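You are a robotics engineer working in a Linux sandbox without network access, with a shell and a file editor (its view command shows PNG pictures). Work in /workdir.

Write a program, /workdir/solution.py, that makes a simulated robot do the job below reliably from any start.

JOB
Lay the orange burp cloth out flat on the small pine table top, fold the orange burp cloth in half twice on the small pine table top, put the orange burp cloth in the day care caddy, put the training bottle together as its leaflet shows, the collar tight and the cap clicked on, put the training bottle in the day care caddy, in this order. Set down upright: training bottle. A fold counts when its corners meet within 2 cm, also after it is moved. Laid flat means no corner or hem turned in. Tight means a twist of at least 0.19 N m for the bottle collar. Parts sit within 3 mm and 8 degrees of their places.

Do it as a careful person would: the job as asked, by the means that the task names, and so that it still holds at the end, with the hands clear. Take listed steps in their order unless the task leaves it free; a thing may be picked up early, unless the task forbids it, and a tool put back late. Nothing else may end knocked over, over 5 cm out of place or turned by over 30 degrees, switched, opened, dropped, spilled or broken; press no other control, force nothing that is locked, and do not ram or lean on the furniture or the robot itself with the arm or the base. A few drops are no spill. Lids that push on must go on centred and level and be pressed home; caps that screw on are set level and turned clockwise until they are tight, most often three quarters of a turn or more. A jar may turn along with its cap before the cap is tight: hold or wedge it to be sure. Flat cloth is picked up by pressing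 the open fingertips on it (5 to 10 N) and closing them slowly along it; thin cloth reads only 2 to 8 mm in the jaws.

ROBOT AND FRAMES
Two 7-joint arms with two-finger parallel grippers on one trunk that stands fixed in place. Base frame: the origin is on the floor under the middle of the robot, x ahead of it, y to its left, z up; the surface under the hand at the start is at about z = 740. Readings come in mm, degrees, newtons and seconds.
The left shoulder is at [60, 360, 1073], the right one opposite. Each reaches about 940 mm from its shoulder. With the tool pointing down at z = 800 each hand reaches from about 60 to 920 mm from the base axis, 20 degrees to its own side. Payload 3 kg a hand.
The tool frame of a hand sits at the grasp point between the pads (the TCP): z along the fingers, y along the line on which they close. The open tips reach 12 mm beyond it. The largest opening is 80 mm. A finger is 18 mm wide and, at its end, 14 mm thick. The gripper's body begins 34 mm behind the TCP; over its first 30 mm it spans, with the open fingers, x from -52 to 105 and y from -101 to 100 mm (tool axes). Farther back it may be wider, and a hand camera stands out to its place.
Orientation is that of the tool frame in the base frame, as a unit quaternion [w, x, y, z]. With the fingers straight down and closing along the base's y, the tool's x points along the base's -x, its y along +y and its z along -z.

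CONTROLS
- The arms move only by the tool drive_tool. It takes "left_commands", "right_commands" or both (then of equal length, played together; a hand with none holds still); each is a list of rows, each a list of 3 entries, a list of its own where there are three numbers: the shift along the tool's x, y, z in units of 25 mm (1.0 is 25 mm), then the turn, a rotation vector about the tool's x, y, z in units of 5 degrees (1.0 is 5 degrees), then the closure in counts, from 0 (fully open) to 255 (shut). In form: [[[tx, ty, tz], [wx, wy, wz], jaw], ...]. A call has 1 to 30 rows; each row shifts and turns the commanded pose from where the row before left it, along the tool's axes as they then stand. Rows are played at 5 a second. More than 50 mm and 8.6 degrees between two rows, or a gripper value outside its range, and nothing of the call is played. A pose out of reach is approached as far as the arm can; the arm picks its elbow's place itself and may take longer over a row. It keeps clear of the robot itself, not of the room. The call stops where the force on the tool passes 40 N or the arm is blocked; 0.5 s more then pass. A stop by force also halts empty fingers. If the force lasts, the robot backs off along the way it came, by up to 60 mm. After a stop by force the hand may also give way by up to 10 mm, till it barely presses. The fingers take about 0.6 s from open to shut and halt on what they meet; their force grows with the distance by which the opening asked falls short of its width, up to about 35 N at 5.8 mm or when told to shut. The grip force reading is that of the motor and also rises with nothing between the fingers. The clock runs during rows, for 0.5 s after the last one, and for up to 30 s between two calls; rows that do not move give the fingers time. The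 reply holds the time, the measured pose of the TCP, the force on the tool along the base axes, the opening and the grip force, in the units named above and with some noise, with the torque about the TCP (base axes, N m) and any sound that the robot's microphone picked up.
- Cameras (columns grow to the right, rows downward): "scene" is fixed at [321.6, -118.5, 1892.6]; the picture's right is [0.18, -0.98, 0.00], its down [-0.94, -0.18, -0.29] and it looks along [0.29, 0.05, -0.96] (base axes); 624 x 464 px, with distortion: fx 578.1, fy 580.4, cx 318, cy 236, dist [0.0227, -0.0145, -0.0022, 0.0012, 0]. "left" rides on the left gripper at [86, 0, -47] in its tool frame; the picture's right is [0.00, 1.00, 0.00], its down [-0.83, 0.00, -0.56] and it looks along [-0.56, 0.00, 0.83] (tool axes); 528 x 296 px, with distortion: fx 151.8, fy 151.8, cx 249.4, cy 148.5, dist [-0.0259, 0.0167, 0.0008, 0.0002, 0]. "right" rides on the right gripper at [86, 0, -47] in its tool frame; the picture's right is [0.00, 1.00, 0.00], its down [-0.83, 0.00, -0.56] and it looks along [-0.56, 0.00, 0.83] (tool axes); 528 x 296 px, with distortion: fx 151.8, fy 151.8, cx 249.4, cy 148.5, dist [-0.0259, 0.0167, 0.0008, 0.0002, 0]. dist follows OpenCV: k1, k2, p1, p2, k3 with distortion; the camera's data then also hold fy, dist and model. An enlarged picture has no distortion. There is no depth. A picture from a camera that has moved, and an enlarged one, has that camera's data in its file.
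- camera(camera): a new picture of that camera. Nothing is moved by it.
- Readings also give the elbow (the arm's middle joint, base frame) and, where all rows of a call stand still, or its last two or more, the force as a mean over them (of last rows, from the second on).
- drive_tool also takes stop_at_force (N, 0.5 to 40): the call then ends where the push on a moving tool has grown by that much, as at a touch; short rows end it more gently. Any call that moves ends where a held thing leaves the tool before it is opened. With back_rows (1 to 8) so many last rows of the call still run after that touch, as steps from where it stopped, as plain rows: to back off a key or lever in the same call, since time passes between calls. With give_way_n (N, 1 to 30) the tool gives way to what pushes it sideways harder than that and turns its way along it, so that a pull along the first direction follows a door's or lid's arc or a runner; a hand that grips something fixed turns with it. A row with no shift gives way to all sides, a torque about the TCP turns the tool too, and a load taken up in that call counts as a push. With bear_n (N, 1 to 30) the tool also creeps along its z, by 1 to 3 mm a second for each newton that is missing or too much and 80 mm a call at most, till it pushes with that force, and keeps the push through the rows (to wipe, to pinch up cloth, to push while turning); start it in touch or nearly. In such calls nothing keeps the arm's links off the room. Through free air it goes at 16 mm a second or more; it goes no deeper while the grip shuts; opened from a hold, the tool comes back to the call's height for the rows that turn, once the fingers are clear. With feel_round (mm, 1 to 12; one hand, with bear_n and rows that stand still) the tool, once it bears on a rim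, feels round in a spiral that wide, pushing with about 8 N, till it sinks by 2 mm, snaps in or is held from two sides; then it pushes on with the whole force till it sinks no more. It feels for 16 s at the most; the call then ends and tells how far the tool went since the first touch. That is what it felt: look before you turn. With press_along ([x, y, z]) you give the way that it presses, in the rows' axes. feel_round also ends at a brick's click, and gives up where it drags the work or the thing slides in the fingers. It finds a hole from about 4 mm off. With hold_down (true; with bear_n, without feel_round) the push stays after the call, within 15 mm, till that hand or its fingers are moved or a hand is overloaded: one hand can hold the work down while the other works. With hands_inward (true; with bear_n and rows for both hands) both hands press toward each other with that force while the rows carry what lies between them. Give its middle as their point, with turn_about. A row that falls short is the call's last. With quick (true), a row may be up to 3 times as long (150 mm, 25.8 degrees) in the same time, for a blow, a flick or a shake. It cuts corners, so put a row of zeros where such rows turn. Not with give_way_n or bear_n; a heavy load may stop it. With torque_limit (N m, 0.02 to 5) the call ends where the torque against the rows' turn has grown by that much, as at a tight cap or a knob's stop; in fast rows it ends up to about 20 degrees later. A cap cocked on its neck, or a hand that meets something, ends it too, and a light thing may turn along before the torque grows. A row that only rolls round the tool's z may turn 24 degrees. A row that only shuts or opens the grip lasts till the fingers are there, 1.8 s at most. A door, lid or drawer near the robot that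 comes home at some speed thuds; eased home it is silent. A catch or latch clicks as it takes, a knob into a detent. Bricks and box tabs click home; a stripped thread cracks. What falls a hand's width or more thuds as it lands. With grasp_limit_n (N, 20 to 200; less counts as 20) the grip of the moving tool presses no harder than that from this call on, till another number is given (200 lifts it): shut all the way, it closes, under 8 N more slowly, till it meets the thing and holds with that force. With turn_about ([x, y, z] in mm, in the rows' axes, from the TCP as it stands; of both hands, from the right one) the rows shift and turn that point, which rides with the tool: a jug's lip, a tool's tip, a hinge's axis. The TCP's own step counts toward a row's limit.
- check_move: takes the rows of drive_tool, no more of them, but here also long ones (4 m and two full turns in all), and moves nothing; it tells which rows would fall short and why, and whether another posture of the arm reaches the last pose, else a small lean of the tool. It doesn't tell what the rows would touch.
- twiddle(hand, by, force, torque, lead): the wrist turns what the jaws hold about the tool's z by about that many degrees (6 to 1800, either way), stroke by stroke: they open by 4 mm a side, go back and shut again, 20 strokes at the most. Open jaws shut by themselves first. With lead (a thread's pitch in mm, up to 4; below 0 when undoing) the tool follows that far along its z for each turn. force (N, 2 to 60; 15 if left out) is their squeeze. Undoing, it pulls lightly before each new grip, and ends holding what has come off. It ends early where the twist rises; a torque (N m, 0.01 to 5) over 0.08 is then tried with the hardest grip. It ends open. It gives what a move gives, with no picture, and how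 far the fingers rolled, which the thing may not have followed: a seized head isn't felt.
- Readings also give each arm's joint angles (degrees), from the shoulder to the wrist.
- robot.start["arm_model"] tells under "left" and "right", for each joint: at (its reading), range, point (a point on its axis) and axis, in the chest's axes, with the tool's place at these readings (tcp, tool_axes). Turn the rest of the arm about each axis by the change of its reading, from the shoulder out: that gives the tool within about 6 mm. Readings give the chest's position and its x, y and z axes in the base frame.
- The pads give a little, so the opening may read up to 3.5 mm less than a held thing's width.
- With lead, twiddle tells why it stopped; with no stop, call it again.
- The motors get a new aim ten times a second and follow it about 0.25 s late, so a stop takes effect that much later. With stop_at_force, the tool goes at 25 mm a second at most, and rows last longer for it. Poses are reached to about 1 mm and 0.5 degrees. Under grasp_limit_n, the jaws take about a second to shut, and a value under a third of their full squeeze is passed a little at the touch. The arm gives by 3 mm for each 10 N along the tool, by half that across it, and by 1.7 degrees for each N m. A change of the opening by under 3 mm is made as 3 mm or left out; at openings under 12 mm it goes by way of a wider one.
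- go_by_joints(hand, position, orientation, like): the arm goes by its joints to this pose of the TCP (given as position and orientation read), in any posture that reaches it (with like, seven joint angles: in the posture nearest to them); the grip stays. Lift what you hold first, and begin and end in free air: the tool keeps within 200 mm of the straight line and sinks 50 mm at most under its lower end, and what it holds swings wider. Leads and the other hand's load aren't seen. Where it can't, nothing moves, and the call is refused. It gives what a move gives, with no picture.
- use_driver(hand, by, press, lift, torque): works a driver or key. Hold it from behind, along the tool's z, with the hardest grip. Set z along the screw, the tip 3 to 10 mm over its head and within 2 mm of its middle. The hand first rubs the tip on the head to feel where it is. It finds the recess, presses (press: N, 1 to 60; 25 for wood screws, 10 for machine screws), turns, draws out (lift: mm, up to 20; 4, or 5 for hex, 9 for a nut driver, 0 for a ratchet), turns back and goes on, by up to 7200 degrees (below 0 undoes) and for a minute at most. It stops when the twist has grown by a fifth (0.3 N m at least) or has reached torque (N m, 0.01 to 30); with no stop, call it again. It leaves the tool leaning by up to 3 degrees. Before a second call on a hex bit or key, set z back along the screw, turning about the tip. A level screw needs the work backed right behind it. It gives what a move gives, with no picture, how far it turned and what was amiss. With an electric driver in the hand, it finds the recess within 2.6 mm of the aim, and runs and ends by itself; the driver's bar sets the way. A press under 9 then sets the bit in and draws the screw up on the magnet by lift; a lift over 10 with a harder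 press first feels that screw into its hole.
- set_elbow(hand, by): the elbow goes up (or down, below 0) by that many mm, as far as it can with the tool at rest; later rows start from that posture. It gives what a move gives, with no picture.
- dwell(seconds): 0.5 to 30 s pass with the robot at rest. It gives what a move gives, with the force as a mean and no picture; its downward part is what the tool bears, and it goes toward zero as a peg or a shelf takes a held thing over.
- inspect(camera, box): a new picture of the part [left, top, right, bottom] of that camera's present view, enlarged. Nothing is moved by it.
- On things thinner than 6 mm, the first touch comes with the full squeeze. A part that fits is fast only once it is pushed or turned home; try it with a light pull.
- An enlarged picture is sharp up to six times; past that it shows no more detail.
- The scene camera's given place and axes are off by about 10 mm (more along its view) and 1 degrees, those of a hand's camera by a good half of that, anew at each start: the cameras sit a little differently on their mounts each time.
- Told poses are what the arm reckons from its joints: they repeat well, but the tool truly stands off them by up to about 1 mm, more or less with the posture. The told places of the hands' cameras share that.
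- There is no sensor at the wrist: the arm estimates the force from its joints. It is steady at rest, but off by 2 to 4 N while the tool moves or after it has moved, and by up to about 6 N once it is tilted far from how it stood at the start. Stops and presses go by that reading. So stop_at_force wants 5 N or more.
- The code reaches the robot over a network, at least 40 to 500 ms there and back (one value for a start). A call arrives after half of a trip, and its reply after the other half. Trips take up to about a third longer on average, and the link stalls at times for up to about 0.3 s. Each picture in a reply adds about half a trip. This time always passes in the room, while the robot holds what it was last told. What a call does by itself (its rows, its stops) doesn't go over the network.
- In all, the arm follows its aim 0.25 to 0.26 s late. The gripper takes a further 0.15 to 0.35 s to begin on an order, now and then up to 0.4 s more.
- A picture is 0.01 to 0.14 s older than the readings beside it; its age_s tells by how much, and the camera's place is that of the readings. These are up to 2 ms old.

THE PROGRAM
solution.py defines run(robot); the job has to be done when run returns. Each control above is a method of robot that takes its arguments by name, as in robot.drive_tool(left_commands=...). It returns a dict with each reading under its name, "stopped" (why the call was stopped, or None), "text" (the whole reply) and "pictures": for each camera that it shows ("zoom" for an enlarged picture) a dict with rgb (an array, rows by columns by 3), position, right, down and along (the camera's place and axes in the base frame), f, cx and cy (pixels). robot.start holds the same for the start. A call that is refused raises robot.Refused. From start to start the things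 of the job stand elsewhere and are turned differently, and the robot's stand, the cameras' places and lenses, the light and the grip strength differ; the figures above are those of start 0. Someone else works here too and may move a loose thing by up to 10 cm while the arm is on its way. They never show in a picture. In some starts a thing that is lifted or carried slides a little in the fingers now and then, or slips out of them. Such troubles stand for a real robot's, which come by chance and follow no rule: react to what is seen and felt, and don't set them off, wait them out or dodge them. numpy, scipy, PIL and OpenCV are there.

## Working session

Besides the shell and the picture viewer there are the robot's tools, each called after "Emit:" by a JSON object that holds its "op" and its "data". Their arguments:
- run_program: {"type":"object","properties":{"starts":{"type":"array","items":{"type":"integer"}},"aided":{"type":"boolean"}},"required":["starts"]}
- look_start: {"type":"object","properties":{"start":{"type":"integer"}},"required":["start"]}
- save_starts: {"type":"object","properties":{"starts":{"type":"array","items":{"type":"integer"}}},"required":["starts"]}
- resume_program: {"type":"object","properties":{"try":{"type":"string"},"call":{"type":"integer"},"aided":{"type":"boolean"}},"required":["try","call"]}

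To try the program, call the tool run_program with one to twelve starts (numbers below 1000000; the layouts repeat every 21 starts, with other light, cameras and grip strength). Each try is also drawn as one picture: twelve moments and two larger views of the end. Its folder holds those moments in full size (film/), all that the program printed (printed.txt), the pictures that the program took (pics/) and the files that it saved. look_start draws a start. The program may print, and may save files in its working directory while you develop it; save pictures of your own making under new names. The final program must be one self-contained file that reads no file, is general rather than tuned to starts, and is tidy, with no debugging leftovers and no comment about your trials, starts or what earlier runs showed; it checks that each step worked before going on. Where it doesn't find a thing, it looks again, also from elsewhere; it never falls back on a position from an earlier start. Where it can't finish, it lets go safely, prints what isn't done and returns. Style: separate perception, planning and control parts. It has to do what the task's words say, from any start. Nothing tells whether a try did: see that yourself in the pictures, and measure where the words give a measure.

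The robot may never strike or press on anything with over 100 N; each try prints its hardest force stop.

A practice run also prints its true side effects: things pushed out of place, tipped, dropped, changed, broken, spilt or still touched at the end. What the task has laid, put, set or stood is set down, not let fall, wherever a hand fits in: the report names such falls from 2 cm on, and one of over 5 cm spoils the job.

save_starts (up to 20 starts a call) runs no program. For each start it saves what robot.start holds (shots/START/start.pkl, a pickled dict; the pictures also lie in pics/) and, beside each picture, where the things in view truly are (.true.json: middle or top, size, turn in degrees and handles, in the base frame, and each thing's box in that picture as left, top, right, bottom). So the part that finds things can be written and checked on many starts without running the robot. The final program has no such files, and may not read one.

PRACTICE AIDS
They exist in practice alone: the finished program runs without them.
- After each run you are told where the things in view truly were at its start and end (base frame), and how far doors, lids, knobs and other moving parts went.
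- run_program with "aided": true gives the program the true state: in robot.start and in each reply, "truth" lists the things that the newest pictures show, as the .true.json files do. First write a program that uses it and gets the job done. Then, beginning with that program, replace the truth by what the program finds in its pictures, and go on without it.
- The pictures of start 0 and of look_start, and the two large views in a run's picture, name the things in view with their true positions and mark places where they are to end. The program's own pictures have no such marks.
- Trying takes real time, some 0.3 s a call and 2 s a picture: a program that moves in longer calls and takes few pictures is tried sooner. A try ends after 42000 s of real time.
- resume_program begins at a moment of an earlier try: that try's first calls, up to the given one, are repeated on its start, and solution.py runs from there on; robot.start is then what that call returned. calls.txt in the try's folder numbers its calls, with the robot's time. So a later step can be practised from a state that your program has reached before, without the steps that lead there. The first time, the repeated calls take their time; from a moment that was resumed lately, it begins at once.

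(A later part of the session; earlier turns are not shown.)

```bash
cd /workdir; cat src/80_bottle.py
```

```text
# ======================================================================================
# The job: the bottle
# ======================================================================================

RELEASE_Z = {BAND: 782.5, RING: 817.5, VENT: 828.0, NIPPLE: 842.0, COLLAR: 830.0, CAP: 848.0}
FEELING_Z = {BAND: 815.0, RING: 833.0, VENT: 852.0, NIPPLE: 864.0, COLLAR: 858.0, CAP: 872.0}
WIDTH_WITHOUT = {BAND: 61.5, RING: 48.0, VENT: 8.0, NIPPLE: 8.0, COLLAR: 39.0, CAP: 28.0}
NECK_Z, TIGHT_Z, HEADROOM = 844.5, 855.7, 26.0


class BottleWork:
    """Moves the bottle's parts with the left hand, puts them together, and packs the bottle with the right."""

    def __init__(self, station):
        self.station, self.arms, self.eyes, self.scene = station, station.arms, station.eyes, station.scene

    # ---------------------------------------------------------------- taking and leaving parts

    def handles_on(self, part):
        return self.scene.handles if self.scene.ring_z(part) else None

    def hover_over(self, hand, part, pitches):
        """Brings the open hand over a part, looks again till the part is where it was thought; returns the grasp."""
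        scene = self.scene
        for _ in range(5):
            place, handles = scene.places[part], scene.handles
            plan = plan_grasp(scene, hand, part, place, self.arms.pose(hand)[3], pitches, self.handles_on(part))
            if plan is None or plan[1] < 1:
                self.make_room(part)
                continue
            grasp = plan[0]
            self.station.travel(hand, shifted(grasp, dz=100), GRIPS[part].opening)
            if not self.station.sight(hand, part):
                self.find_again(part)
                self.station.rest(OTHER[hand])
            elif np.linalg.norm(scene.places[part] - place) < 8 and abs(wrap(scene.handles - handles, 0, 180)) < 12:
                return pose(scene.places[part], grasp[2], grasp[3], grasp[4:])
        raise Trouble(f"the {part.name} could not be pinned down")

    def take(self, hand, part, pitches=PITCHES):
        """Picks a part off the table; returns the pose in which it was gripped."""
        grip = GRIPS[part]
        for _ in range(3):
            grasp = self.hover_over(hand, part, pitches)
            above = max(TABLE_Z + part.height + TIP + 4 - grasp[2], 10.0)
            self.arms.move(hand, shifted(grasp, dz=above), step=25.0, tolerance=1.5)
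            self.station.touch_down(hand, grasp[2], force=9.0, step=5.0)
            if self.arms.pose(hand)[2] < grasp[2] + 2.5:
                self.arms.set_opening([hand], 0.0, rows=3, grasp_limit_n=20)
                if abs(self.arms.opening(hand) - grip.width) < 4:
                    self.station.load[hand] = part
                    self.arms.move(hand, shifted(grasp, dz=CARRY_HEIGHT), step=7.0)
                    return grasp
            self.arms.set_opening([hand], grip.opening)
            self.station.lift([hand], 100)
        raise Trouble(f"the {part.name} could not be gripped")

    def offset_in_hand(self, view, part):
        """How far the held part seems to sit from its place between the fingers; raises Dropped if it is gone."""
        here, grip = self.arms.pose(LEFT), GRIPS[part]
        seen, score = find_upright([view], [(part, here[2] - grip.height)], here[:2] - 24, here[:2] + 25, WHOLE_PICTURE)
        if self.arms.opening(LEFT) < 0.6 * grip.width:
            raise Dropped(f"the {part.name} slipped out of the hand")
        return np.linalg.norm(seen - here[:2]) if score > 0.1 else np.inf

    def set_down(self, part, place, pitch, handles):
        """Stands the held part on the table; handles is the bearing of the ring's handles less the hand's yaw."""
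        plan = plan_grasp(self.scene, LEFT, part, place, self.arms.pose(LEFT)[3], [pitch])
        if plan is None:
            raise Trouble(f"there is no way to set the {part.name} down")
        self.station.travel(LEFT, at_height(plan[0], max(self.arms.pose(LEFT)[2], plan[0][2] + CARRY_HEIGHT)))
        self.station.touch_down(LEFT, plan[0][2] + 0.3, force=6.0, step=2.5)
        if part is RING:
            self.scene.handles = plan[0][3] + handles
        self.leave(LEFT, part)

    def leave(self, hand, part):
        """Opens a hand, notes the part as being there, and takes the hand up."""
        self.station.load[hand] = None
        self.scene.places[part] = self.arms.pose(hand)[:2]
        self.arms.set_opening([hand], GRIPS[part].opening)
        self.station.lift([hand], 105)

    def stand_up(self, part, lie):
        """Takes a fallen part across its axis and lets it down on its foot; returns whether there was room for that."""
        arms, hand, opening = self.arms, hand_for(lie.foot), FALLEN_GRIPS[part].opening
        self.station.rest(OTHER[hand])
        for way in islice(plan_standing_up(self.scene, hand, part, lie), 8):
            self.station.travel(hand, way[0], opening)
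            arms.straighten(hand)
            if arms.can_follow(hand, track_along(way, 60.0, 10.0)):
                break
        else:
            return False
        (_, approach, grip, *rolling, release, _), before = way, dict(arms.readings)
        arms.move(hand, approach, step=25.0)
        arms.try_move({hand: [grip]}, step=5.0, stop_at_force=9.0)
        if arms.is_at({hand: grip}, 4.0):
            arms.set_opening([hand], 0.0, rows=3, grasp_limit_n=20)
        if 0.8 * GRIPS[part].width < arms.opening(hand) < opening - 5:
            with suppress(Dropped):
                arms.try_move({hand: [*rolling, shifted(release, dz=12)]}, step=15.0, turn=6.0)
                self.station.touch_down(hand, release[2], force=6.0, step=2.5)
        arms.set_opening([hand], opening, rows=3)
        self.scene.places[part] = arms.pose(hand)[:2]
        away = backed_off(arms.pose(hand), 70.0)
        arms.try_move({hand: [away, shifted(away, dz=50), pose(away, CROSSING_Z, away[3])]}, step=15.0)
        if arms.readings[hand + "_joint angles"][5] < 0:
            arms.take_posture(hand, before, before[hand + "_joint angles"])
        return True

    def bring_into_open(self, part, lie):
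        """Takes a fallen part from above and leaves it, still lying, where there is room around it."""
        scene, station, hand = self.scene, self.station, hand_for(lie.foot)
        lengthways = lie.toward if part in (BOTTLE, WHOLE) else None
        plan = plan_grasp(scene, hand, part, scene.places[part], REST[hand][3], PITCHES, lengthways, ANY_GRIP)
        if plan is None or plan[1] < 1:
            raise Trouble(f"the fallen {part.name} cannot be reached")
        grasp, place = plan[0], plan_bench(scene, part)
        station.travel(hand, shifted(grasp, dz=100), FULL_OPENING)
        station.touch_down(hand, grasp[2], force=6.0, step=5.0)
        with suppress(Dropped):
            self.arms.set_opening([hand], 0.0, rows=3, grasp_limit_n=20)
            station.load[hand] = part
            station.lift([hand], CARRY_HEIGHT)
            station.travel(hand, pose(place, grasp[2] + CARRY_HEIGHT, middle_yaw(hand, place)))
            station.touch_down(hand, grasp[2], force=6.0, step=2.5)
        self.leave(hand, part)

    def is_beside_bottle(self, part):
        return part in PARTS[1:] and np.linalg.norm(self.scene.places[part] - self.scene.places[BOTTLE]) < 120

    def make_room(self, part):
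        """Slides the bottle by its neck away from a part that cannot be reached beside it."""
        if not self.is_beside_bottle(part):
            raise Trouble(f"the {part.name} cannot be reached")
        self.station.rest(RIGHT)
        neck = self.reach_around_bottle(NECK_Z)
        with suppress(Dropped):
            self.arms.set_opening([LEFT], 0.0, rows=3, grasp_limit_n=20)
            self.arms.try_move({LEFT: [pose(plan_room(self.scene, part), neck[2] + 1, neck[3])]}, step=6.0)
        self.leave(LEFT, BOTTLE)
        self.look_from_above(neck[3])

    def find_again(self, part):
        """Finds a part that is not where it was, and stands it up if it has fallen over."""
        for _ in range(7):
            self.station.rest(LEFT, RIGHT)
            lie = self.station.find_fallen(part)
            if lie is None:
                return
            if self.stand_up(part, lie):
                continue
            if self.is_beside_bottle(part):
                self.make_room(part)
            else:
                self.bring_into_open(part, lie)
        raise Trouble(f"the {part.name} could not be stood up")

    def shift(self, part, choose_place):
        """Moves a part to the place that choose_place gives, and sees that it stands there."""
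        for _ in range(5):
            try:
                grasp = self.take(LEFT, part)
                pitch = grasp[4:] @ heading(grasp[3])
                self.set_down(part, choose_place(self.scene, part), pitch, self.scene.handles - grasp[3])
                if self.station.sight(LEFT, part):
                    return
            except Dropped:
                self.leave(LEFT, part)
            self.find_again(part)
        raise Trouble(f"the {part.name} could not be moved")

    def clear_cloth_zone(self):
        for part in sorted(PARTS, key=lambda p: -p.height):
            if cloth_zone_gap(self.scene, part, self.scene.places[part]) < 0:
                self.shift(part, plan_parking)
        self.station.rest(LEFT)

    # ---------------------------------------------------------------- putting the bottle together

    @property
    def bench_yaw(self):
        return middle_yaw(LEFT, self.scene.places[BOTTLE])

    def look_at_bottle(self):
        """Notes where the bottle stands under the hand; returns the view, or None if it is not there."""
        place = self.scene.places[BOTTLE]
        view = self.eyes.look(LEFT, place, 45.0, (TABLE_Z, self.arms.pose(LEFT)[2] + 10))
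        return view if self.station.note_part([view], BOTTLE, place - 20, place + 21, 0.3) else None

    def bring_over_bottle(self, part, yaw):
        """Carries the held part over the bottle; returns the pose there, or None if either of them has moved."""
        z = self.scene.stack_top + HEADROOM + GRIPS[part].height
        for _ in range(3):
            place = self.scene.places[BOTTLE]
            self.station.travel(LEFT, pose(place, z, yaw))
            view = self.look_at_bottle()
            if view is None or self.offset_in_hand(view, part) > 2.5:
                return None
            if np.linalg.norm(self.scene.places[BOTTLE] - place) < 6:
                return pose(self.scene.places[BOTTLE], z, yaw)
        return None

    def lower_onto_bottle(self, part, over):
        """Lowers the held part to its seat, trying a little aside where it catches; returns whether it got there."""
        z, start_z = RELEASE_Z[part] + GRIPS[part].height, over[2] - HEADROOM + 6
        for radius, angle in [(0.0, 0.0), *product((1.2, 2.2), (0, 180, 60, 240, 120, 300))]:
            self.arms.move(LEFT, pose(over[:2] + radius * heading(angle), start_z, over[3]), step=8.0, tolerance=1.0)
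            if not self.station.touch_down(LEFT, z + 6, force=7.0, step=4.0):
                self.station.touch_down(LEFT, z, force=6.0, step=1.5)
            if self.arms.pose(LEFT)[2] < z + 2.5:
                return True
            self.arms.try_move({LEFT: [shifted(self.arms.pose(LEFT), dz=5)]}, step=5.0)
            start_z = self.arms.pose(LEFT)[2]
        return False

    def look_from_above(self, yaw):
        """Looks at the bottle with the empty hand over it, and for it if it has been moved."""
        for _ in range(3):
            self.station.travel(LEFT, pose(self.scene.places[BOTTLE], self.scene.stack_top + 70, yaw))
            view = self.look_at_bottle()
            if view is not None:
                return view
            self.station.locate_parts([BOTTLE])
        raise Trouble("the bottle was not found")

    def sits_right(self, part):
        """Whether a part that was let go sits on the bottle's axis at the height of its seat."""
        view = self.look_from_above(self.bench_yaw)
        axis = self.scene.places[BOTTLE]
        seen, score = find_upright([view], [(part, SEAT_Z[part])], axis - 12, axis + 13)
        return score > 0.2 and np.linalg.norm(seen - axis) < 3.0

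    def put_aside(self, part, place, handles):
        self.station.lift_to(LEFT, self.scene.stack_top + HEADROOM + GRIPS[part].height)
        self.set_down(part, place, 0.0, handles)

    def reach_around_bottle(self, z, turn=0.0):
        """Lowers the open fingers on either side of the bottle, clear of its handles; returns the hand's pose."""
        yaw = self.scene.handles if RING in self.scene.fitted else self.bench_yaw + turn
        self.arms.asked_opening[LEFT] = FULL_OPENING
        self.look_from_above(wrap(yaw, self.bench_yaw, 180.0))
        self.station.touch_down(LEFT, z, force=6.0, step=5.0)
        return self.arms.pose(LEFT)

    def take_back(self, part, turn):
        """Feels for a part on the bottle and returns it to the table; tells whether there was anything to feel."""
        middle = self.reach_around_bottle(FEELING_Z[part], turn)
        with suppress(Dropped):
            for aside in np.outer((0, 12, -12), heading(middle[3])):
                self.arms.set_opening([LEFT], FULL_OPENING)
                self.arms.try_move({LEFT: [shifted(middle, *aside)]}, step=5.0)
                self.arms.set_opening([LEFT], WIDTH_WITHOUT[part] - 1.5, rows=3, grasp_limit_n=20)
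                if self.arms.opening(LEFT) > WIDTH_WITHOUT[part]:
                    self.arms.set_opening([LEFT], 0.0)
                    self.station.load[LEFT] = part
                    self.put_aside(part, plan_parking(self.scene, part), 0.0)
                    return True
        self.leave(LEFT, part)
        return False

    def recover(self, part):
        """Deals with a part that slipped on its way to the bottle; returns whether it has fallen into its seat."""
        self.leave(LEFT, part)
        for turn in (0.0, 50.0, -50.0):
            if np.linalg.norm(self.scene.places[part] - self.scene.places[BOTTLE]) > 40:
                break
            if part is BAND and self.sits_right(part):
                return True
            if not self.take_back(part, turn):
                break
            self.look_from_above(self.bench_yaw)
        self.find_again(part)
        return False

    def put_on_seat(self, part):
        """Takes a part from the table and leaves it on the bottle, or else where it stood; returns whether it is on."""
        grip = GRIPS[part]
        upright = plan_grasp(self.scene, LEFT, part, self.scene.places[part], 0.0, [0], self.handles_on(part))
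        if upright is None or upright[1] < 5:
            self.shift(part, plan_parking)
        grasp = self.take(LEFT, part, [0])
        handles = self.scene.handles - grasp[3]
        over = self.bring_over_bottle(part, self.bench_yaw + (150.0 if part is COLLAR else 0.0))
        if over is None or not self.lower_onto_bottle(part, over):
            self.put_aside(part, self.scene.places[part], handles)
            return False
        if part is COLLAR:
            self.arms.hold([LEFT], 3, bear_n=10)
            self.roll(300.0, 12.0, bear_n=10)
            self.arms.hold([LEFT], 2, bear_n=3)
        self.arms.set_opening([LEFT], grip.width + (7 if part is COLLAR else 16))
        self.station.load[LEFT] = None
        self.station.lift_to(LEFT, max(self.scene.stack_top, SEAT_Z[part] + part.height) + 30)
        return True

    def restore_under(self, part):
        """After a failed try with a part, puts back the loose part under it if that has come off the bottle."""
        scene, under = self.scene, PARTS[PARTS.index(part) - 1]
        if under not in (VENT, NIPPLE):
            self.look_from_above(self.bench_yaw)
        elif not self.sits_right(under):
            scene.fitted, both_at = scene.fitted[:-1], scene.places[part]
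            elsewhere = plan_parking(replace(scene, places={**scene.places, under: both_at}), part)
            self.shift(part, lambda *_: elsewhere)
            scene.places[under] = both_at
            self.find_again(under)
            self.restore_under(under)
            self.fit(under)

    def fit(self, part):
        """Puts a part on the bottle, makes it fast, and sees that it sits right."""
        for _ in range(5):
            try:
                if self.put_on_seat(part):
                    break
            except Dropped:
                if self.recover(part):
                    break
            self.restore_under(part)
        else:
            raise Trouble(f"the {part.name} could not be put on the bottle")
        del self.scene.places[part]
        self.scene.fitted += (part,)
        if part is COLLAR:
            self.screw_collar_tight()
        if part is CAP:
            self.press_cap_home()
        if not self.sits_right(part):
            raise Trouble(f"the {part.name} does not sit right on the bottle")

    def roll(self, degrees, per_row, **options):
        """Turns the left hand clockwise, seen from above; returns why it stopped, or None."""
        rows = int(np.ceil(degrees / per_row))
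        return self.arms.drive({LEFT: [((0, 0, 0), (0, 0, degrees / rows), 0.0)] * rows}, **options)

    def screw_collar_tight(self):
        """Twists the collar by its boss under a 30 N press till the bottle turns along, which takes about 0.35 N m."""
        yaw = self.bench_yaw + 75.0
        self.look_from_above(yaw)
        for _ in range(8):
            place, handles = self.scene.places[BOTTLE], self.scene.handles
            self.arms.asked_opening[LEFT] = 50.0
            self.arms.move(LEFT, pose(place, 884.0, yaw), step=20.0, tolerance=1.5)
            self.station.touch_down(LEFT, TIGHT_Z + 7, force=7.0, step=5.0)
            self.arms.hold([LEFT], 3, bear_n=6)
            self.arms.set_opening([LEFT], 0.0, rows=2, grasp_limit_n=200)
            self.arms.hold([LEFT], 5, bear_n=30)
            stopped = self.roll(140.0, 5.0, bear_n=30, torque_limit=1.0)
            pressed, z = self.arms.readings["left_force"][2] > 24 and not stopped, self.arms.pose(LEFT)[2]
            self.arms.hold([LEFT], 3, bear_n=4)
            self.arms.set_opening([LEFT], 54.0)
            self.station.lift([LEFT], 40.0)
            self.look_from_above(yaw)
            if pressed and wrap(handles - self.scene.handles, 70.0, 180.0) > 25:
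                if z > TIGHT_Z + 2.6:
                    raise Trouble("the collar has jammed on its thread")
                return
        raise Trouble("the collar did not come tight")

    def press_cap_home(self):
        """Presses on the cap with the shut fingertips till it clicks."""
        home = SEAT_Z[CAP] + CAP.height + TIP
        self.arms.set_opening([LEFT], 0.0)
        self.arms.move(LEFT, pose(self.scene.places[BOTTLE], home + 14, self.arms.pose(LEFT)[3]), step=8.0)
        for force in (8, 18, 30, 30):
            self.arms.hold([LEFT], 5, bear_n=force)
        clicked = self.arms.pose(LEFT)[2] < home + 2
        self.station.lift([LEFT], 50)
        if not clicked:
            raise Trouble("the cap did not click on")

    def assemble(self):
        self.station.rest(RIGHT)
        self.shift(BOTTLE, plan_bench)
        for part in PARTS[1:]:
            self.fit(part)
        self.scene.places[WHOLE] = self.scene.places.pop(BOTTLE)

    # ---------------------------------------------------------------- packing it

    def carry_to_caddy(self, release):
        """Stands the bottle in the caddy, or beside it if it slides in the fingers or its place is not free."""
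        arms, station = self.arms, self.station
        beside = shifted(release, dy=self.scene.caddy.high[1] + 90 - release[1], dz=TABLE_Z - CADDY_FLOOR_Z)
        over_rim = release[2] + CADDY_RIM_Z - CADDY_FLOOR_Z + HEADROOM
        self.take(RIGHT, WHOLE, [release[4]])
        width = arms.opening(RIGHT)
        station.travel(RIGHT, shifted(beside, dz=CARRY_HEIGHT))
        arms.move(RIGHT, at_height(beside, over_rim), step=14.0)
        for goal in (release, beside) if abs(arms.opening(RIGHT) - width) < 1.5 else (beside,):
            arms.try_move({RIGHT: [at_height(p, over_rim) for p in (arms.pose(RIGHT), goal)]}, step=14.0)
            if not station.touch_down(RIGHT, goal[2] + 8, force=6.0, step=5.0):
                station.touch_down(RIGHT, goal[2] - 4)
            if arms.pose(RIGHT)[2] < goal[2] + HEADROOM:
                break
        self.leave(RIGHT, WHOLE)

    def pack(self):
        """Lifts the finished bottle by the foot of its cap and stands it in the caddy, before the cloth."""
        for _ in range(5):
            self.station.rest(LEFT)
            self.station.locate_caddy()
            try:
                self.carry_to_caddy(plan_standing_in(self.scene.caddy, self.station.look_into_caddy()))
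                if self.station.sight(RIGHT, WHOLE) and self.scene.caddy.distance(self.scene.places[WHOLE]) < -25:
                    return
            except Dropped:
                self.leave(RIGHT, WHOLE)
                self.find_again(WHOLE)
        raise Trouble("the bottle could not be stood in the caddy")
```

```bash
cd /workdir; cat dev/use.sh dev/whole.py dev/cl.py dev/q.py; cat dev/fs.py | head -70
```

```text
#!/bin/bash
# use.sh NAME: point solution.py at a dev module; use.sh final: build the self-contained file
if [ "$1" = final ]; then cat /workdir/src/*.py > /workdir/solution.py; else printf "import sys; sys.path.insert(0,'/workdir/dev')\nfrom $1 import run\n" > /workdir/solution.py; fi
from wrap import *
import wrap
def keeping(cls,name,tag):
    fn=getattr(cls,name)
    def w(s,*a,**k):
        r=fn(s,*a,**k); keep(s.station,tag if not a else a[0].name.split()[-1]); return r
    setattr(cls,name,w)
def hooks():
    for c,n,t in((BottleWork,'clear_cloth_zone','cleared'),(ClothWork,'lay_flat','flat'),(ClothWork,'fold_once','fold1'),(ClothWork,'fold_again','fold2'),(ClothWork,'pack','packed'),(BottleWork,'fit',''),(BottleWork,'assemble','assembled')): keeping(c,n,t)
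def run(robot):
    R=setup(robot); hooks(); K.run(R)
"""resume experiments on the cloth"""
from wrap import *
import wrap
from PIL import Image
def run(robot):
    q=pop(); st=resume(robot,q['run'],q['tag']); c=ClothWork(st); R=wrap.R; a=st.arms; P=[]
    def pic(cam='right',box=(130,110,400,296)):
        P.append(Image.fromarray(R.inspect(camera=cam,box=list(box))['pictures']['zoom']['rgb'])); res(len(P),a.pose(RIGHT)[:3],a.opening(RIGHT),a.readings['right_grasp_force'],cloth_truth())
    def sc(hf=130):
        snap(None,hf); P.append(Image.fromarray(R.last['pictures']['zoom']['rgb']))
    try: exec(q['do'],dict(globals(),st=st,c=c,a=a,R=R,pic=pic,sc=sc,P=P))
    finally:
        if P:
            W=Image.new('RGB',(1800,340*((len(P)+2)//3)))
            for i,im in enumerate(P): im.thumbnail((600,338)); W.paste(im,(i%3*600,i//3*340))
            W.save('/workdir/view/%s.png'%q['run'][-3:])
import sys,json
a=sys.argv[1:]; json.dump([dict(run=a[i],tag=a[i+1],do=a[i+2]) for i in range(0,len(a),3)],open('/workdir/dev/queue.json','w'))
import glob,re,sys,json,numpy as np
for d in sorted(sum([glob.glob('/workdir/runs/%s*'%a) for a in sys.argv[1:]],[])):
    try: L=open(d+'/steps.log').read().split('\n'); CL={l.split()[0]:l for l in open(d+'/calls.log') if l[0].isdigit()}
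    except Exception: continue
    out=[]; C=None
    for l in L:
        if m:=re.search(r'TRUE (\[\[\S+\]\])',l):
            C=np.array(json.loads(m[1])); b=re.search(r'Box\[[^]]*\]\[([^]]*)\]',l); size=b and [float(x) for x in b[1].split()]
        if m:=re.search(r'turn_to_edge .*-> (\S+)',l):
            out.append('| oh %4.1f'%float(m[1])+(' len %d/%d'%(size[0],np.linalg.norm(C[1]-C[2])) if ' 90.00 ' in l else '')); Ce=C
        if m:=re.match(r'(\d+) scoop (\S+)',l):
            n=int(m[1]); out.append('in[%s]'%','.join('%d'%(float(m[2])-x) for x in Ce[:,0] if x<float(m[2])+60))
            out+=[''.join(re.search(r' (w\S+) (g\d+)',CL[str(k)]).groups()) for k in(n,n+1) if str(k) in CL and ' w' in CL[str(k)]]
        if re.search(r' (fold_again|pack) ->',l) and C is not None:
            r=(C[2:]-C[:2].mean(0))[:,:2].round().astype(int); out.append('=> %3d,%3d %3d,%3d G%d'%(*r.ravel(),max(np.linalg.norm(a-b) for a in C for b in C))); C=None
    if out: print(d[-12:].replace('_start',' '),*out)
```

```bash
cd /workdir; cut -c1-260 runs/142_start266/steps.log | grep -v -E " (travel|rest|look_down|touch_down|lift) " | tail -60
```

```text
14 find_table (. . . . . . . .) -> Box[710.9 -82.1][720. 935.]0.0
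16 find_leaflet Box[710.9 -82.1][720. 935.]0.0 -> Box[ 884.  -140.3][192. 420.]-1.5
22 find_caddy Box[710.9 -82.1][720. 935.]0.0 -> Box[ 568.1 -396.8][340. 210.]-0.1
31 find_upright ((bottle 740.00)) [ 350.9 -299.6] [1010.9  395.4] -> ([846.2 276.9] 0.80) (err [0.2 1.9] tz 740.00 tilt 0)
31 find_upright ((name band 740.00)) [ 350.9 -299.6] [1010.9  395.4] -> ([564.7 142.7] 0.66) (err [0.7 0.7] tz 740.00 tilt 0)
31 find_upright ((handle ring 740.00)) [ 350.9 -299.6] [1010.9  395.4] -> ([456.9 260.4] 0.68) (err [-0.1  0.4] tz 740.00 tilt 0)
31 find_handles [456.9 260.4] 740.00 -> 100.00 (-81.00 (740.00 764.00))
31 find_upright ((air vent 740.00)) [ 350.9 -299.6] [1010.9  395.4] -> ([542.7 219.9] 0.40) (err [0.7 0.9] tz 740.00 tilt 0)
31 find_upright ((nipple 740.00)) [ 350.9 -299.6] [1010.9  395.4] -> ([411.9 132.4] 0.56) (err [0.9 0.4] tz 740.00 tilt 0)
31 find_upright ((collar 740.00)) [ 350.9 -299.6] [1010.9  395.4] -> ([729.7 119.2] 0.61) (err [1.7 1.2] tz 740.00 tilt 0)
31 find_upright ((cap 740.00)) [ 350.9 -299.6] [1010.9  395.4] -> ([735.7 287.9] 0.69) (err [0.7 1.9] tz 740.00 tilt 0)
35 find_upright ((nipple 740.00)) [391.9 112.4] [432.9 153.4] -> ([411.2 132.7] 0.86) (err [0.2 0.7] tz 740.00 tilt 0)
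35 hover_over left nipple (0 7 -7 14 -14 20 -20 27 34 41) -> [411.2 132.7 776.3 -87.9   0.   -0. ]
39 take left nipple -> [411.2 132.7 776.3 -87.9   0.   -0. ]
39 plan_parking nipple -> [625.9 220. ]
39 plan_low_carry left [410.8 133.5 790.4 -87.9  -0.1  -0.1] [625.9 220.  790.4 -88.9   0.    0. ] nipple -> ([503.5 170.8 790.4 -88.3  -0.   -0. ])
47 leave left nipple -> None
47 set_down nipple [625.9 220. ] 0.00 187.89 -> None
48 find_upright ((nipple 740.00)) [605.3 200.3] [646.3 241.3] -> ([625.  220.3] 0.84) (err [0.  0.3] tz 740.00 tilt 0)
48 shift nipple -> None
51 find_upright ((name band 740.00)) [544.7 122.7] [585.7 163.7] -> ([563.4 142.2] 0.83) (err [-0.6  0.2] tz 740.00 tilt 0)
51 hover_over left name band (0 7 -7 14 -14 20 -20 27 34 41) -> [563.4 142.2 763.  -88.3   0.   -0. ]
56 take left name band -> [563.4 142.2 763.  -88.3   0.   -0. ]
56 plan_parking name band -> [585.9 310. ]
56 plan_low_carry left [563.4 142.4 776.4 -88.2   0.3  -0.2] [585.9 310.  777.   59.6   0.    0. ] name band -> ()
63 leave left name band -> None
63 set_down name band [585.9 310. ] 0.00 188.30 -> None
64 find_upright ((name band 740.00)) [566.4 290.3] [607.4 331.3] -> ([586.1 309.6] 0.84) (err [ 0.1 -0.4] tz 740.00 tilt 0)
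64 shift name band -> None
68 clear_cloth_zone -> None
68 KEEP cleared 68
72 find_cloth [710.9 -82.1] [440.  467.5] -> 0.623 Box[632.2 -60.2][370.9 251.8]-16.1 [[535,-157],[776,-222],[722,43],[487,103]] TRUE [[536,-158,741],[773,-219,746],[724,48,741],[485,107,742]] top 777 0.61 gaps [245, 246, 435]
73 find_cloth [632.2 -60.2] [238.1 197.3] -> 0.621 Box[633.7 -55.9][245.6 380.4]12.5 [[536,-156],[774,-220],[723,44],[487,106]] TRUE [[536,-158,741],[773,-219,746],[724,48,741],[485,107,742]] top 777 0.61 gaps [245, 246, 435]
83 press 0.00 -> True
94 find_cloth [540.  -63.5] [181. 231.] -> None TRUE [[536,-158,741],[784,-202,741],[674,133,741],[461,109,741]] top 774 0.72 gaps [252, 214, 448]
97 find_cloth [710.9 -82.1] [440.  467.5] -> 0.718 Box[628.7 -47.2][252.8 384.9]15.6 [[537,-158],[783,-203],[671,129],[464,105]] TRUE [[536,-158,741],[784,-202,741],[674,133,741],[461,109,741]] top 774 0.72 gaps [252, 214, 448]
98 find_cloth [628.7 -47.2] [198.5 244.4] -> 0.719 Box[627.6 -46. ][251.  385.9]15.8 [[537,-157],[784,-202],[672,132],[463,107]] TRUE [[536,-158,741],[784,-202,741],[674,133,741],[461,109,741]] top 774 0.72 gaps [252, 214, 448]
106 press 0.00 -> True
114 find_cloth [540.  -63.5] [181. 231.] -> None TRUE [[408,-253,741],[682,-281,741],[707,85,741],[436,117,741]] top 746 0.97 gaps [275, 273, 468]
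117 find_cloth [710.9 -82.1] [440.  467.5] -> 0.966 Box[581.2 -57.8][322.3 427. ]-6.6 [[411,-252],[684,-281],[763,117],[440,112]] TRUE [[408,-253,741],[682,-281,741],[707,85,741],[436,117,741]] top 746 0.97 gaps [275, 273, 468]
118 find_cloth [581.2 -57.8] [209.5 255.5] -> 0.970 Box[568.3 -58.1][307.6 427.2]-8.2 [[411,-250],[687,-288],[707,138],[439,116]] TRUE [[408,-253,741],[682,-281,741],[707,85,741],[436,117,741]] top 746 0.97 gaps [275, 273, 468]
130 press 0.00 -> True
141 find_cloth [540.  -63.5] [181. 231.] -> 0.965 Box[542.6 -65.5][281.4 372.1]-1.3 [[408,-245],[672,-254],[679,107],[407,124]] TRUE [[407,-249,741],[674,-256,741],[681,107,741],[404,124,741]] top 747 0.96 gaps [267, 278, 466]
148 press 0.00 -> False
155 find_cloth [540.  -63.5] [181. 231.] -> 0.962 Box[542.8 -65.9][279.9 372.7]-1.0 [[409,-246],[673,-254],[679,107],[407,123]] TRUE [[407,-249,741],[674,-256,741],[681,107,741],[404,124,741]] top 747 0.96 gaps [267, 278, 466]
162 press 0.00 -> False
169 find_cloth [540.  -63.5] [181. 231.] -> 0.963 Box[542.7 -65.9][280.  372.5]-1.0 [[408,-246],[673,-254],[679,107],[407,123]] TRUE [[407,-249,741],[674,-256,741],[681,107,741],[404,124,741]] top 747 0.96 gaps [267, 278, 466]
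176 press 0.00 -> False
183 find_cloth [540.  -63.5] [181. 231.] -> 0.965 Box[544.5 -66. ][277. 377.]0.0 [[408,-246],[673,-254],[679,107],[406,123]] TRUE [[407,-249,741],[674,-256,741],[681,107,741],[404,124,741]] top 747 0.96 gaps [267, 278, 466]
190 press 0.00 -> False
197 find_cloth [540.  -63.5] [181. 231.] -> 0.964 Box[542.9 -65.9][279.1 373.6]-0.8 [[408,-245],[672,-254],[678,108],[407,123]] TRUE [[407,-249,741],[674,-256,741],[681,107,741],[404,124,741]] top 747 0.96 gaps [267, 278, 466]
204 press 0.00 -> False
211 find_cloth [540.  -63.5] [181. 231.] -> 0.964 Box[544. -66.][276. 377.]0.0 [[408,-245],[672,-254],[679,107],[407,123]] TRUE [[407,-249,741],[674,-256,741],[681,107,741],[404,124,741]] top 747 0.96 gaps [267, 278, 466]
218 press 0.00 -> False
225 find_cloth [540.  -63.5] [181. 231.] -> 0.964 Box[544.5 -66.5][277. 378.]0.0 [[408,-245],[672,-255],[679,107],[407,123]] TRUE [[407,-249,741],[674,-256,741],[681,107,741],[404,124,741]] top 747 0.96 gaps [267, 278, 466]
225 ! lay_flat the cloth did not come to lie flat
225 > let_go
234 let_go -> None
```

```bash
cd /workdir; cut -c1-260 runs/142_start267/steps.log | tail -40; cat dev/wrap.py
```

```text
406 find_upright ((name band 744.00) (handle ring 818.00)) [567.  -18.6] [608.   22.4] -> ([585.2   1.6] 0.44) (err [-0.8  0.6] tz 745.00 tilt 0)
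406 find_handles [585.2   1.6] 818.00 -> 96.00 (-84.00 (903.00 928.00))
406 find_upright ((collar 903.00)) [563.5 -22.5] [612.5  26.5] 2.00 -> ([588.   2.] 0.53) (err [0. 1.] tz 903.00 tilt 0)
406 offset_in_hand collar -> 0.71
406 bring_over_bottle collar 70.76 -> [585.2   1.6 925.   70.8   0.    0. ]
409 lower_onto_bottle collar [585.2   1.6 925.   70.8   0.    0. ] -> True
411 roll 300.00 12.00 -> None
415 put_on_seat collar -> True
419 find_upright ((name band 744.00) (handle ring 818.00)) [565.2 -18.4] [606.2  22.6] -> ([586.5   2.1] 0.32) (err [-0.5  1.1] tz 745.00 tilt 0)
419 find_handles [586.5   2.1] 818.00 -> 94.00 (-86.00 (828.00 852.00))
419 look_from_above -4.31 ->
425 roll 140.00 5.00 -> None
433 find_upright ((name band 744.00) (handle ring 818.00)) [566.5 -17.9] [607.5  23.1] -> ([587.5   0.6] 0.31) (err [0.5 0.6] tz 745.00 tilt 0)
433 find_handles [587.5   0.6] 818.00 -> 94.00 (-85.00 (826.00 851.00))
433 look_from_above -4.31 ->
439 roll 140.00 5.00 -> None
447 find_upright ((name band 744.00) (handle ring 818.00)) [567.5 -19.4] [608.5  21.6] -> ([591.5  -0.4] 0.35) (err [ 0.5 -0.4] tz 745.00 tilt 0)
447 find_handles [591.5  -0.4] 818.00 -> 58.00 (-122.00 (825.00 850.00))
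447 look_from_above -4.31 ->
447 screw_collar_tight -> None
450 find_upright ((name band 744.00) (handle ring 818.00)) [571.5 -20.4] [612.5  20.6] -> ([591.2  -0.6] 0.35) (err [ 0.2 -0.6] tz 745.00 tilt 0)
450 find_handles [591.2  -0.6] 818.00 -> 58.00 (-122.00 (825.00 850.00))
450 look_from_above -79.14 ->
450 find_upright ((collar 825.50)) [579.2 -12.6] [604.2  12.4] -> ([590.5  -1.4] 0.69) (err [ 0.5 -0.4] tz 825.00 tilt 0)
450 sits_right collar -> True
450 fit collar -> None
450 KEEP collar 450
453 find_upright ((cap 740.00)) [789.1 210.3] [830.1 251.3] -> ([784.1 205.3] 0.00) (err [-88.9 -98.7] tz 740.00 tilt 0)
461 find_patch -> ([871.4 299.6] 0.75)
471 find_upright (. . .) ((cap 740.00)) [811.4 239.6] [932.4 360.6] -> ([875.2 302.6] 0.70) (err [ 2.2 -1.4] tz 740.00 tilt 0)
471 find_again cap -> None
471 is_beside_bottle cap -> False
471 ! make_room cap the cap cannot be reached
471 ! hover_over left cap (0) the cap cannot be reached
471 ! take left cap (0) the cap cannot be reached
471 ! put_on_seat cap the cap cannot be reached
471 ! fit cap the cap cannot be reached
471 ! assemble the cap cannot be reached
471 > let_go
479 let_go -> None
"""dev wrapper: logging, truth checks, step selection"""
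from devlib import *
import cv2,traceback
K=build(); globals().update({k:v for k,v in K.__dict__.items() if not k.startswith('__')})
NM=dict(zip(PARTS,['training bottle','name band','handle ring','air vent','bottle nipple','bottle collar','travel cap']))
R=None
def fmt(a):
    if isinstance(a,np.ndarray) and a.size>24: return '.'
    if isinstance(a,np.ndarray): return np.array2string(a,precision=1,suppress_small=True).replace('\n','')
    if isinstance(a,(float,np.floating)): return '%.2f'%a
    if isinstance(a,(tuple,list)): return '('+' '.join(map(fmt,a))+')'
    if isinstance(a,Part): return a.name
    if isinstance(a,Lie): return 'Lie%s t%d b%d'%(fmt(a.foot),a.tilt,a.toward)
    if isinstance(a,Box): return 'Box%s%s%.1f'%(fmt(a.centre),fmt(a.size),a.yaw)
    if isinstance(a,Cloth): return '%.3f %s %s'%(a.area/CLOTH_SIZE.prod(),fmt(a.box),str(a.corners.round().astype(int).tolist()).replace(' ',''))
    if isinstance(a,(str,int,bool,np.bool_)) or a is None: return str(a)
    return '.'
def log(*a):
    t=' '.join(x for x in map(fmt,a) if x not in('.','(.)','(. .)')); print('#',t,file=R.f,flush=True); print(R.n,t,file=open('steps.log','a'))
def trace(owner,name,after=None,enter=False):
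    fn=getattr(owner,name)
    def w(*a,**k):
        if enter: log('>',name,*a)
        try: r=fn(*a,**k)
        except Trouble as e: log('!',name,*a,str(e)); raise
        log(name,*a,'->',r,*([after(r,*a,**k)] if after else [])); return r
    setattr(owner,name,w)
def true_part(p):
    t=R.truth.get(NM[p]); return t and (np.array(t['centre'][:2]),t['foot_top_z'][0],t['tilt'])
def part_err(r,views,m,*_,**k):
    t=true_part(m[0][0]); return t and ('err',r[0]-t[0],'tz',t[1],'tilt',t[2])
def cloth_truth(*a):
    t=R.truth.get('orange burp cloth')
    if not t: return ''
    C=np.array(t['own_corners']); d=lambda i,j:int(round(np.linalg.norm(C[i]-C[j])))
    return 'TRUE %s top %d %s gaps %s'%(str(C.round().astype(int).tolist()).replace(' ',''),t['top_z'],t['lies_open'],[d(0,1),d(3,2)]+[max(d(i,j) for i in range(4) for j in range(i))])
def setup(robot):
    global R
    R=Proxy(robot)
    trace(K,'find_upright',part_err); trace(K,'find_handles',lambda *a:(R.truth.get('handle ring',{}).get('yaw'),R.truth.get('bottle collar',{}).get('foot_top_z')))
    fc=Arms.can_follow
    def cf(s,h,t): r=fc(s,h,t); log('can_follow',h,len(t),r); return r
    Arms.can_follow=cf
    for n in('find_table','find_caddy','find_leaflet','plan_parking','plan_bench','plan_low_carry','find_hem','find_halves'): trace(K,n)
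    trace(K,'find_patch'); trace(K,'find_lie',lambda r,v,p,*a:('mid',r[0].on_axis(p.height/2),'true',str({k:v for k,v in R.truth.get(NM.get(p,'training bottle'),{}).items() if k in('centre','tilt')})))
    trace(K,'find_cloth',cloth_truth); trace(K,'find_front_edge',lambda *a:('true',R.truth['small pine table top']['top'][0]-360.))
    for c in (BottleWork,getattr(K,'ClothWork',None)):
        for n in list(vars(c)) if c else []:
            if not n.startswith('_') and callable(getattr(c,n)) and n not in('look_at_bottle','handles_on','look','check_fold','lies_flat','slide','measure_overhang','scoop_at_edge','fold'): trace(c,n)
    trace(Station,'let_go',enter=True)
    return R
def keep(st,tag):
    pickle.dump(dict(cal=st.eyes.calibration,scene=st.scene.__dict__|{'places':{p.name:v for p,v in st.scene.places.items()},'fitted':[p.name for p in st.scene.fitted],**{k:getattr(st.scene,k).__dict__ for k in('table','caddy','leaflet')}},asked=st.arms.asked_opening,n=R.n),open(f'state_{tag}.pk','wb')); log('KEEP',tag,R.n)
def restore(st,f):
    d=pickle.load(open(f,'rb')); s=d['scene']; st.eyes.calibration=d['cal']; st.arms.asked_opening=d['asked']
    s.pop('stack_top',0); s.setdefault('cloth_on_table',any(t in f for t in('cleared','flat','fold'))); st.scene=Scene(**{**s,'fitted':tuple(p for p in PARTS if p.name in s.get('fitted',())),'places':{p:s['places'][p.name] for p in (*PARTS,WHOLE) if p.name in s['places']},**{k:Box(**s[k]) for k in('table','caddy','leaflet')}})
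def pop():
    q=json.load(open('/workdir/dev/queue.json')); json.dump(q[1:],open('/workdir/dev/queue.json','w')); return q[0]
def res(*a):
    print(os.path.basename(os.getcwd())[:3],*[fmt(x) if not isinstance(x,(dict,)) else x for x in a],file=open('/workdir/dev/results.txt','a'))
def resume(robot,run,tag):
    st=Station(setup(robot)); restore(st,f'/workdir/runs/{run}/state_{tag}.pk'); st.arms.readings.update(R.dwell(seconds=0.5)); return st
SC=[]
def snap(P=None,hf=200):
    """zoomed scene picture about P; returns the true corners"""
    if not SC: SC.append(R.camera(camera='scene')['pictures']['scene'])
    s=SC[0]; P=np.array(R.truth['orange burp cloth']['centre'] if P is None else P,float)-s['position']; d=P@s['along']
    u,v=s['cx']+s['f']*(P@s['right'])/d,s['cy']+s['f']*(P@s['down'])/d; h=s['f']*hf/d
    R.inspect(camera='scene',box=[int(max(0,u-h*1.34)),int(max(0,v-h)),int(min(624,u+h*1.34)),int(min(464,v+h))])
    return np.array(R.truth['orange burp cloth']['own_corners'])
def ints(a): return str(np.round(a).astype(int).tolist()).replace(' ','')
```

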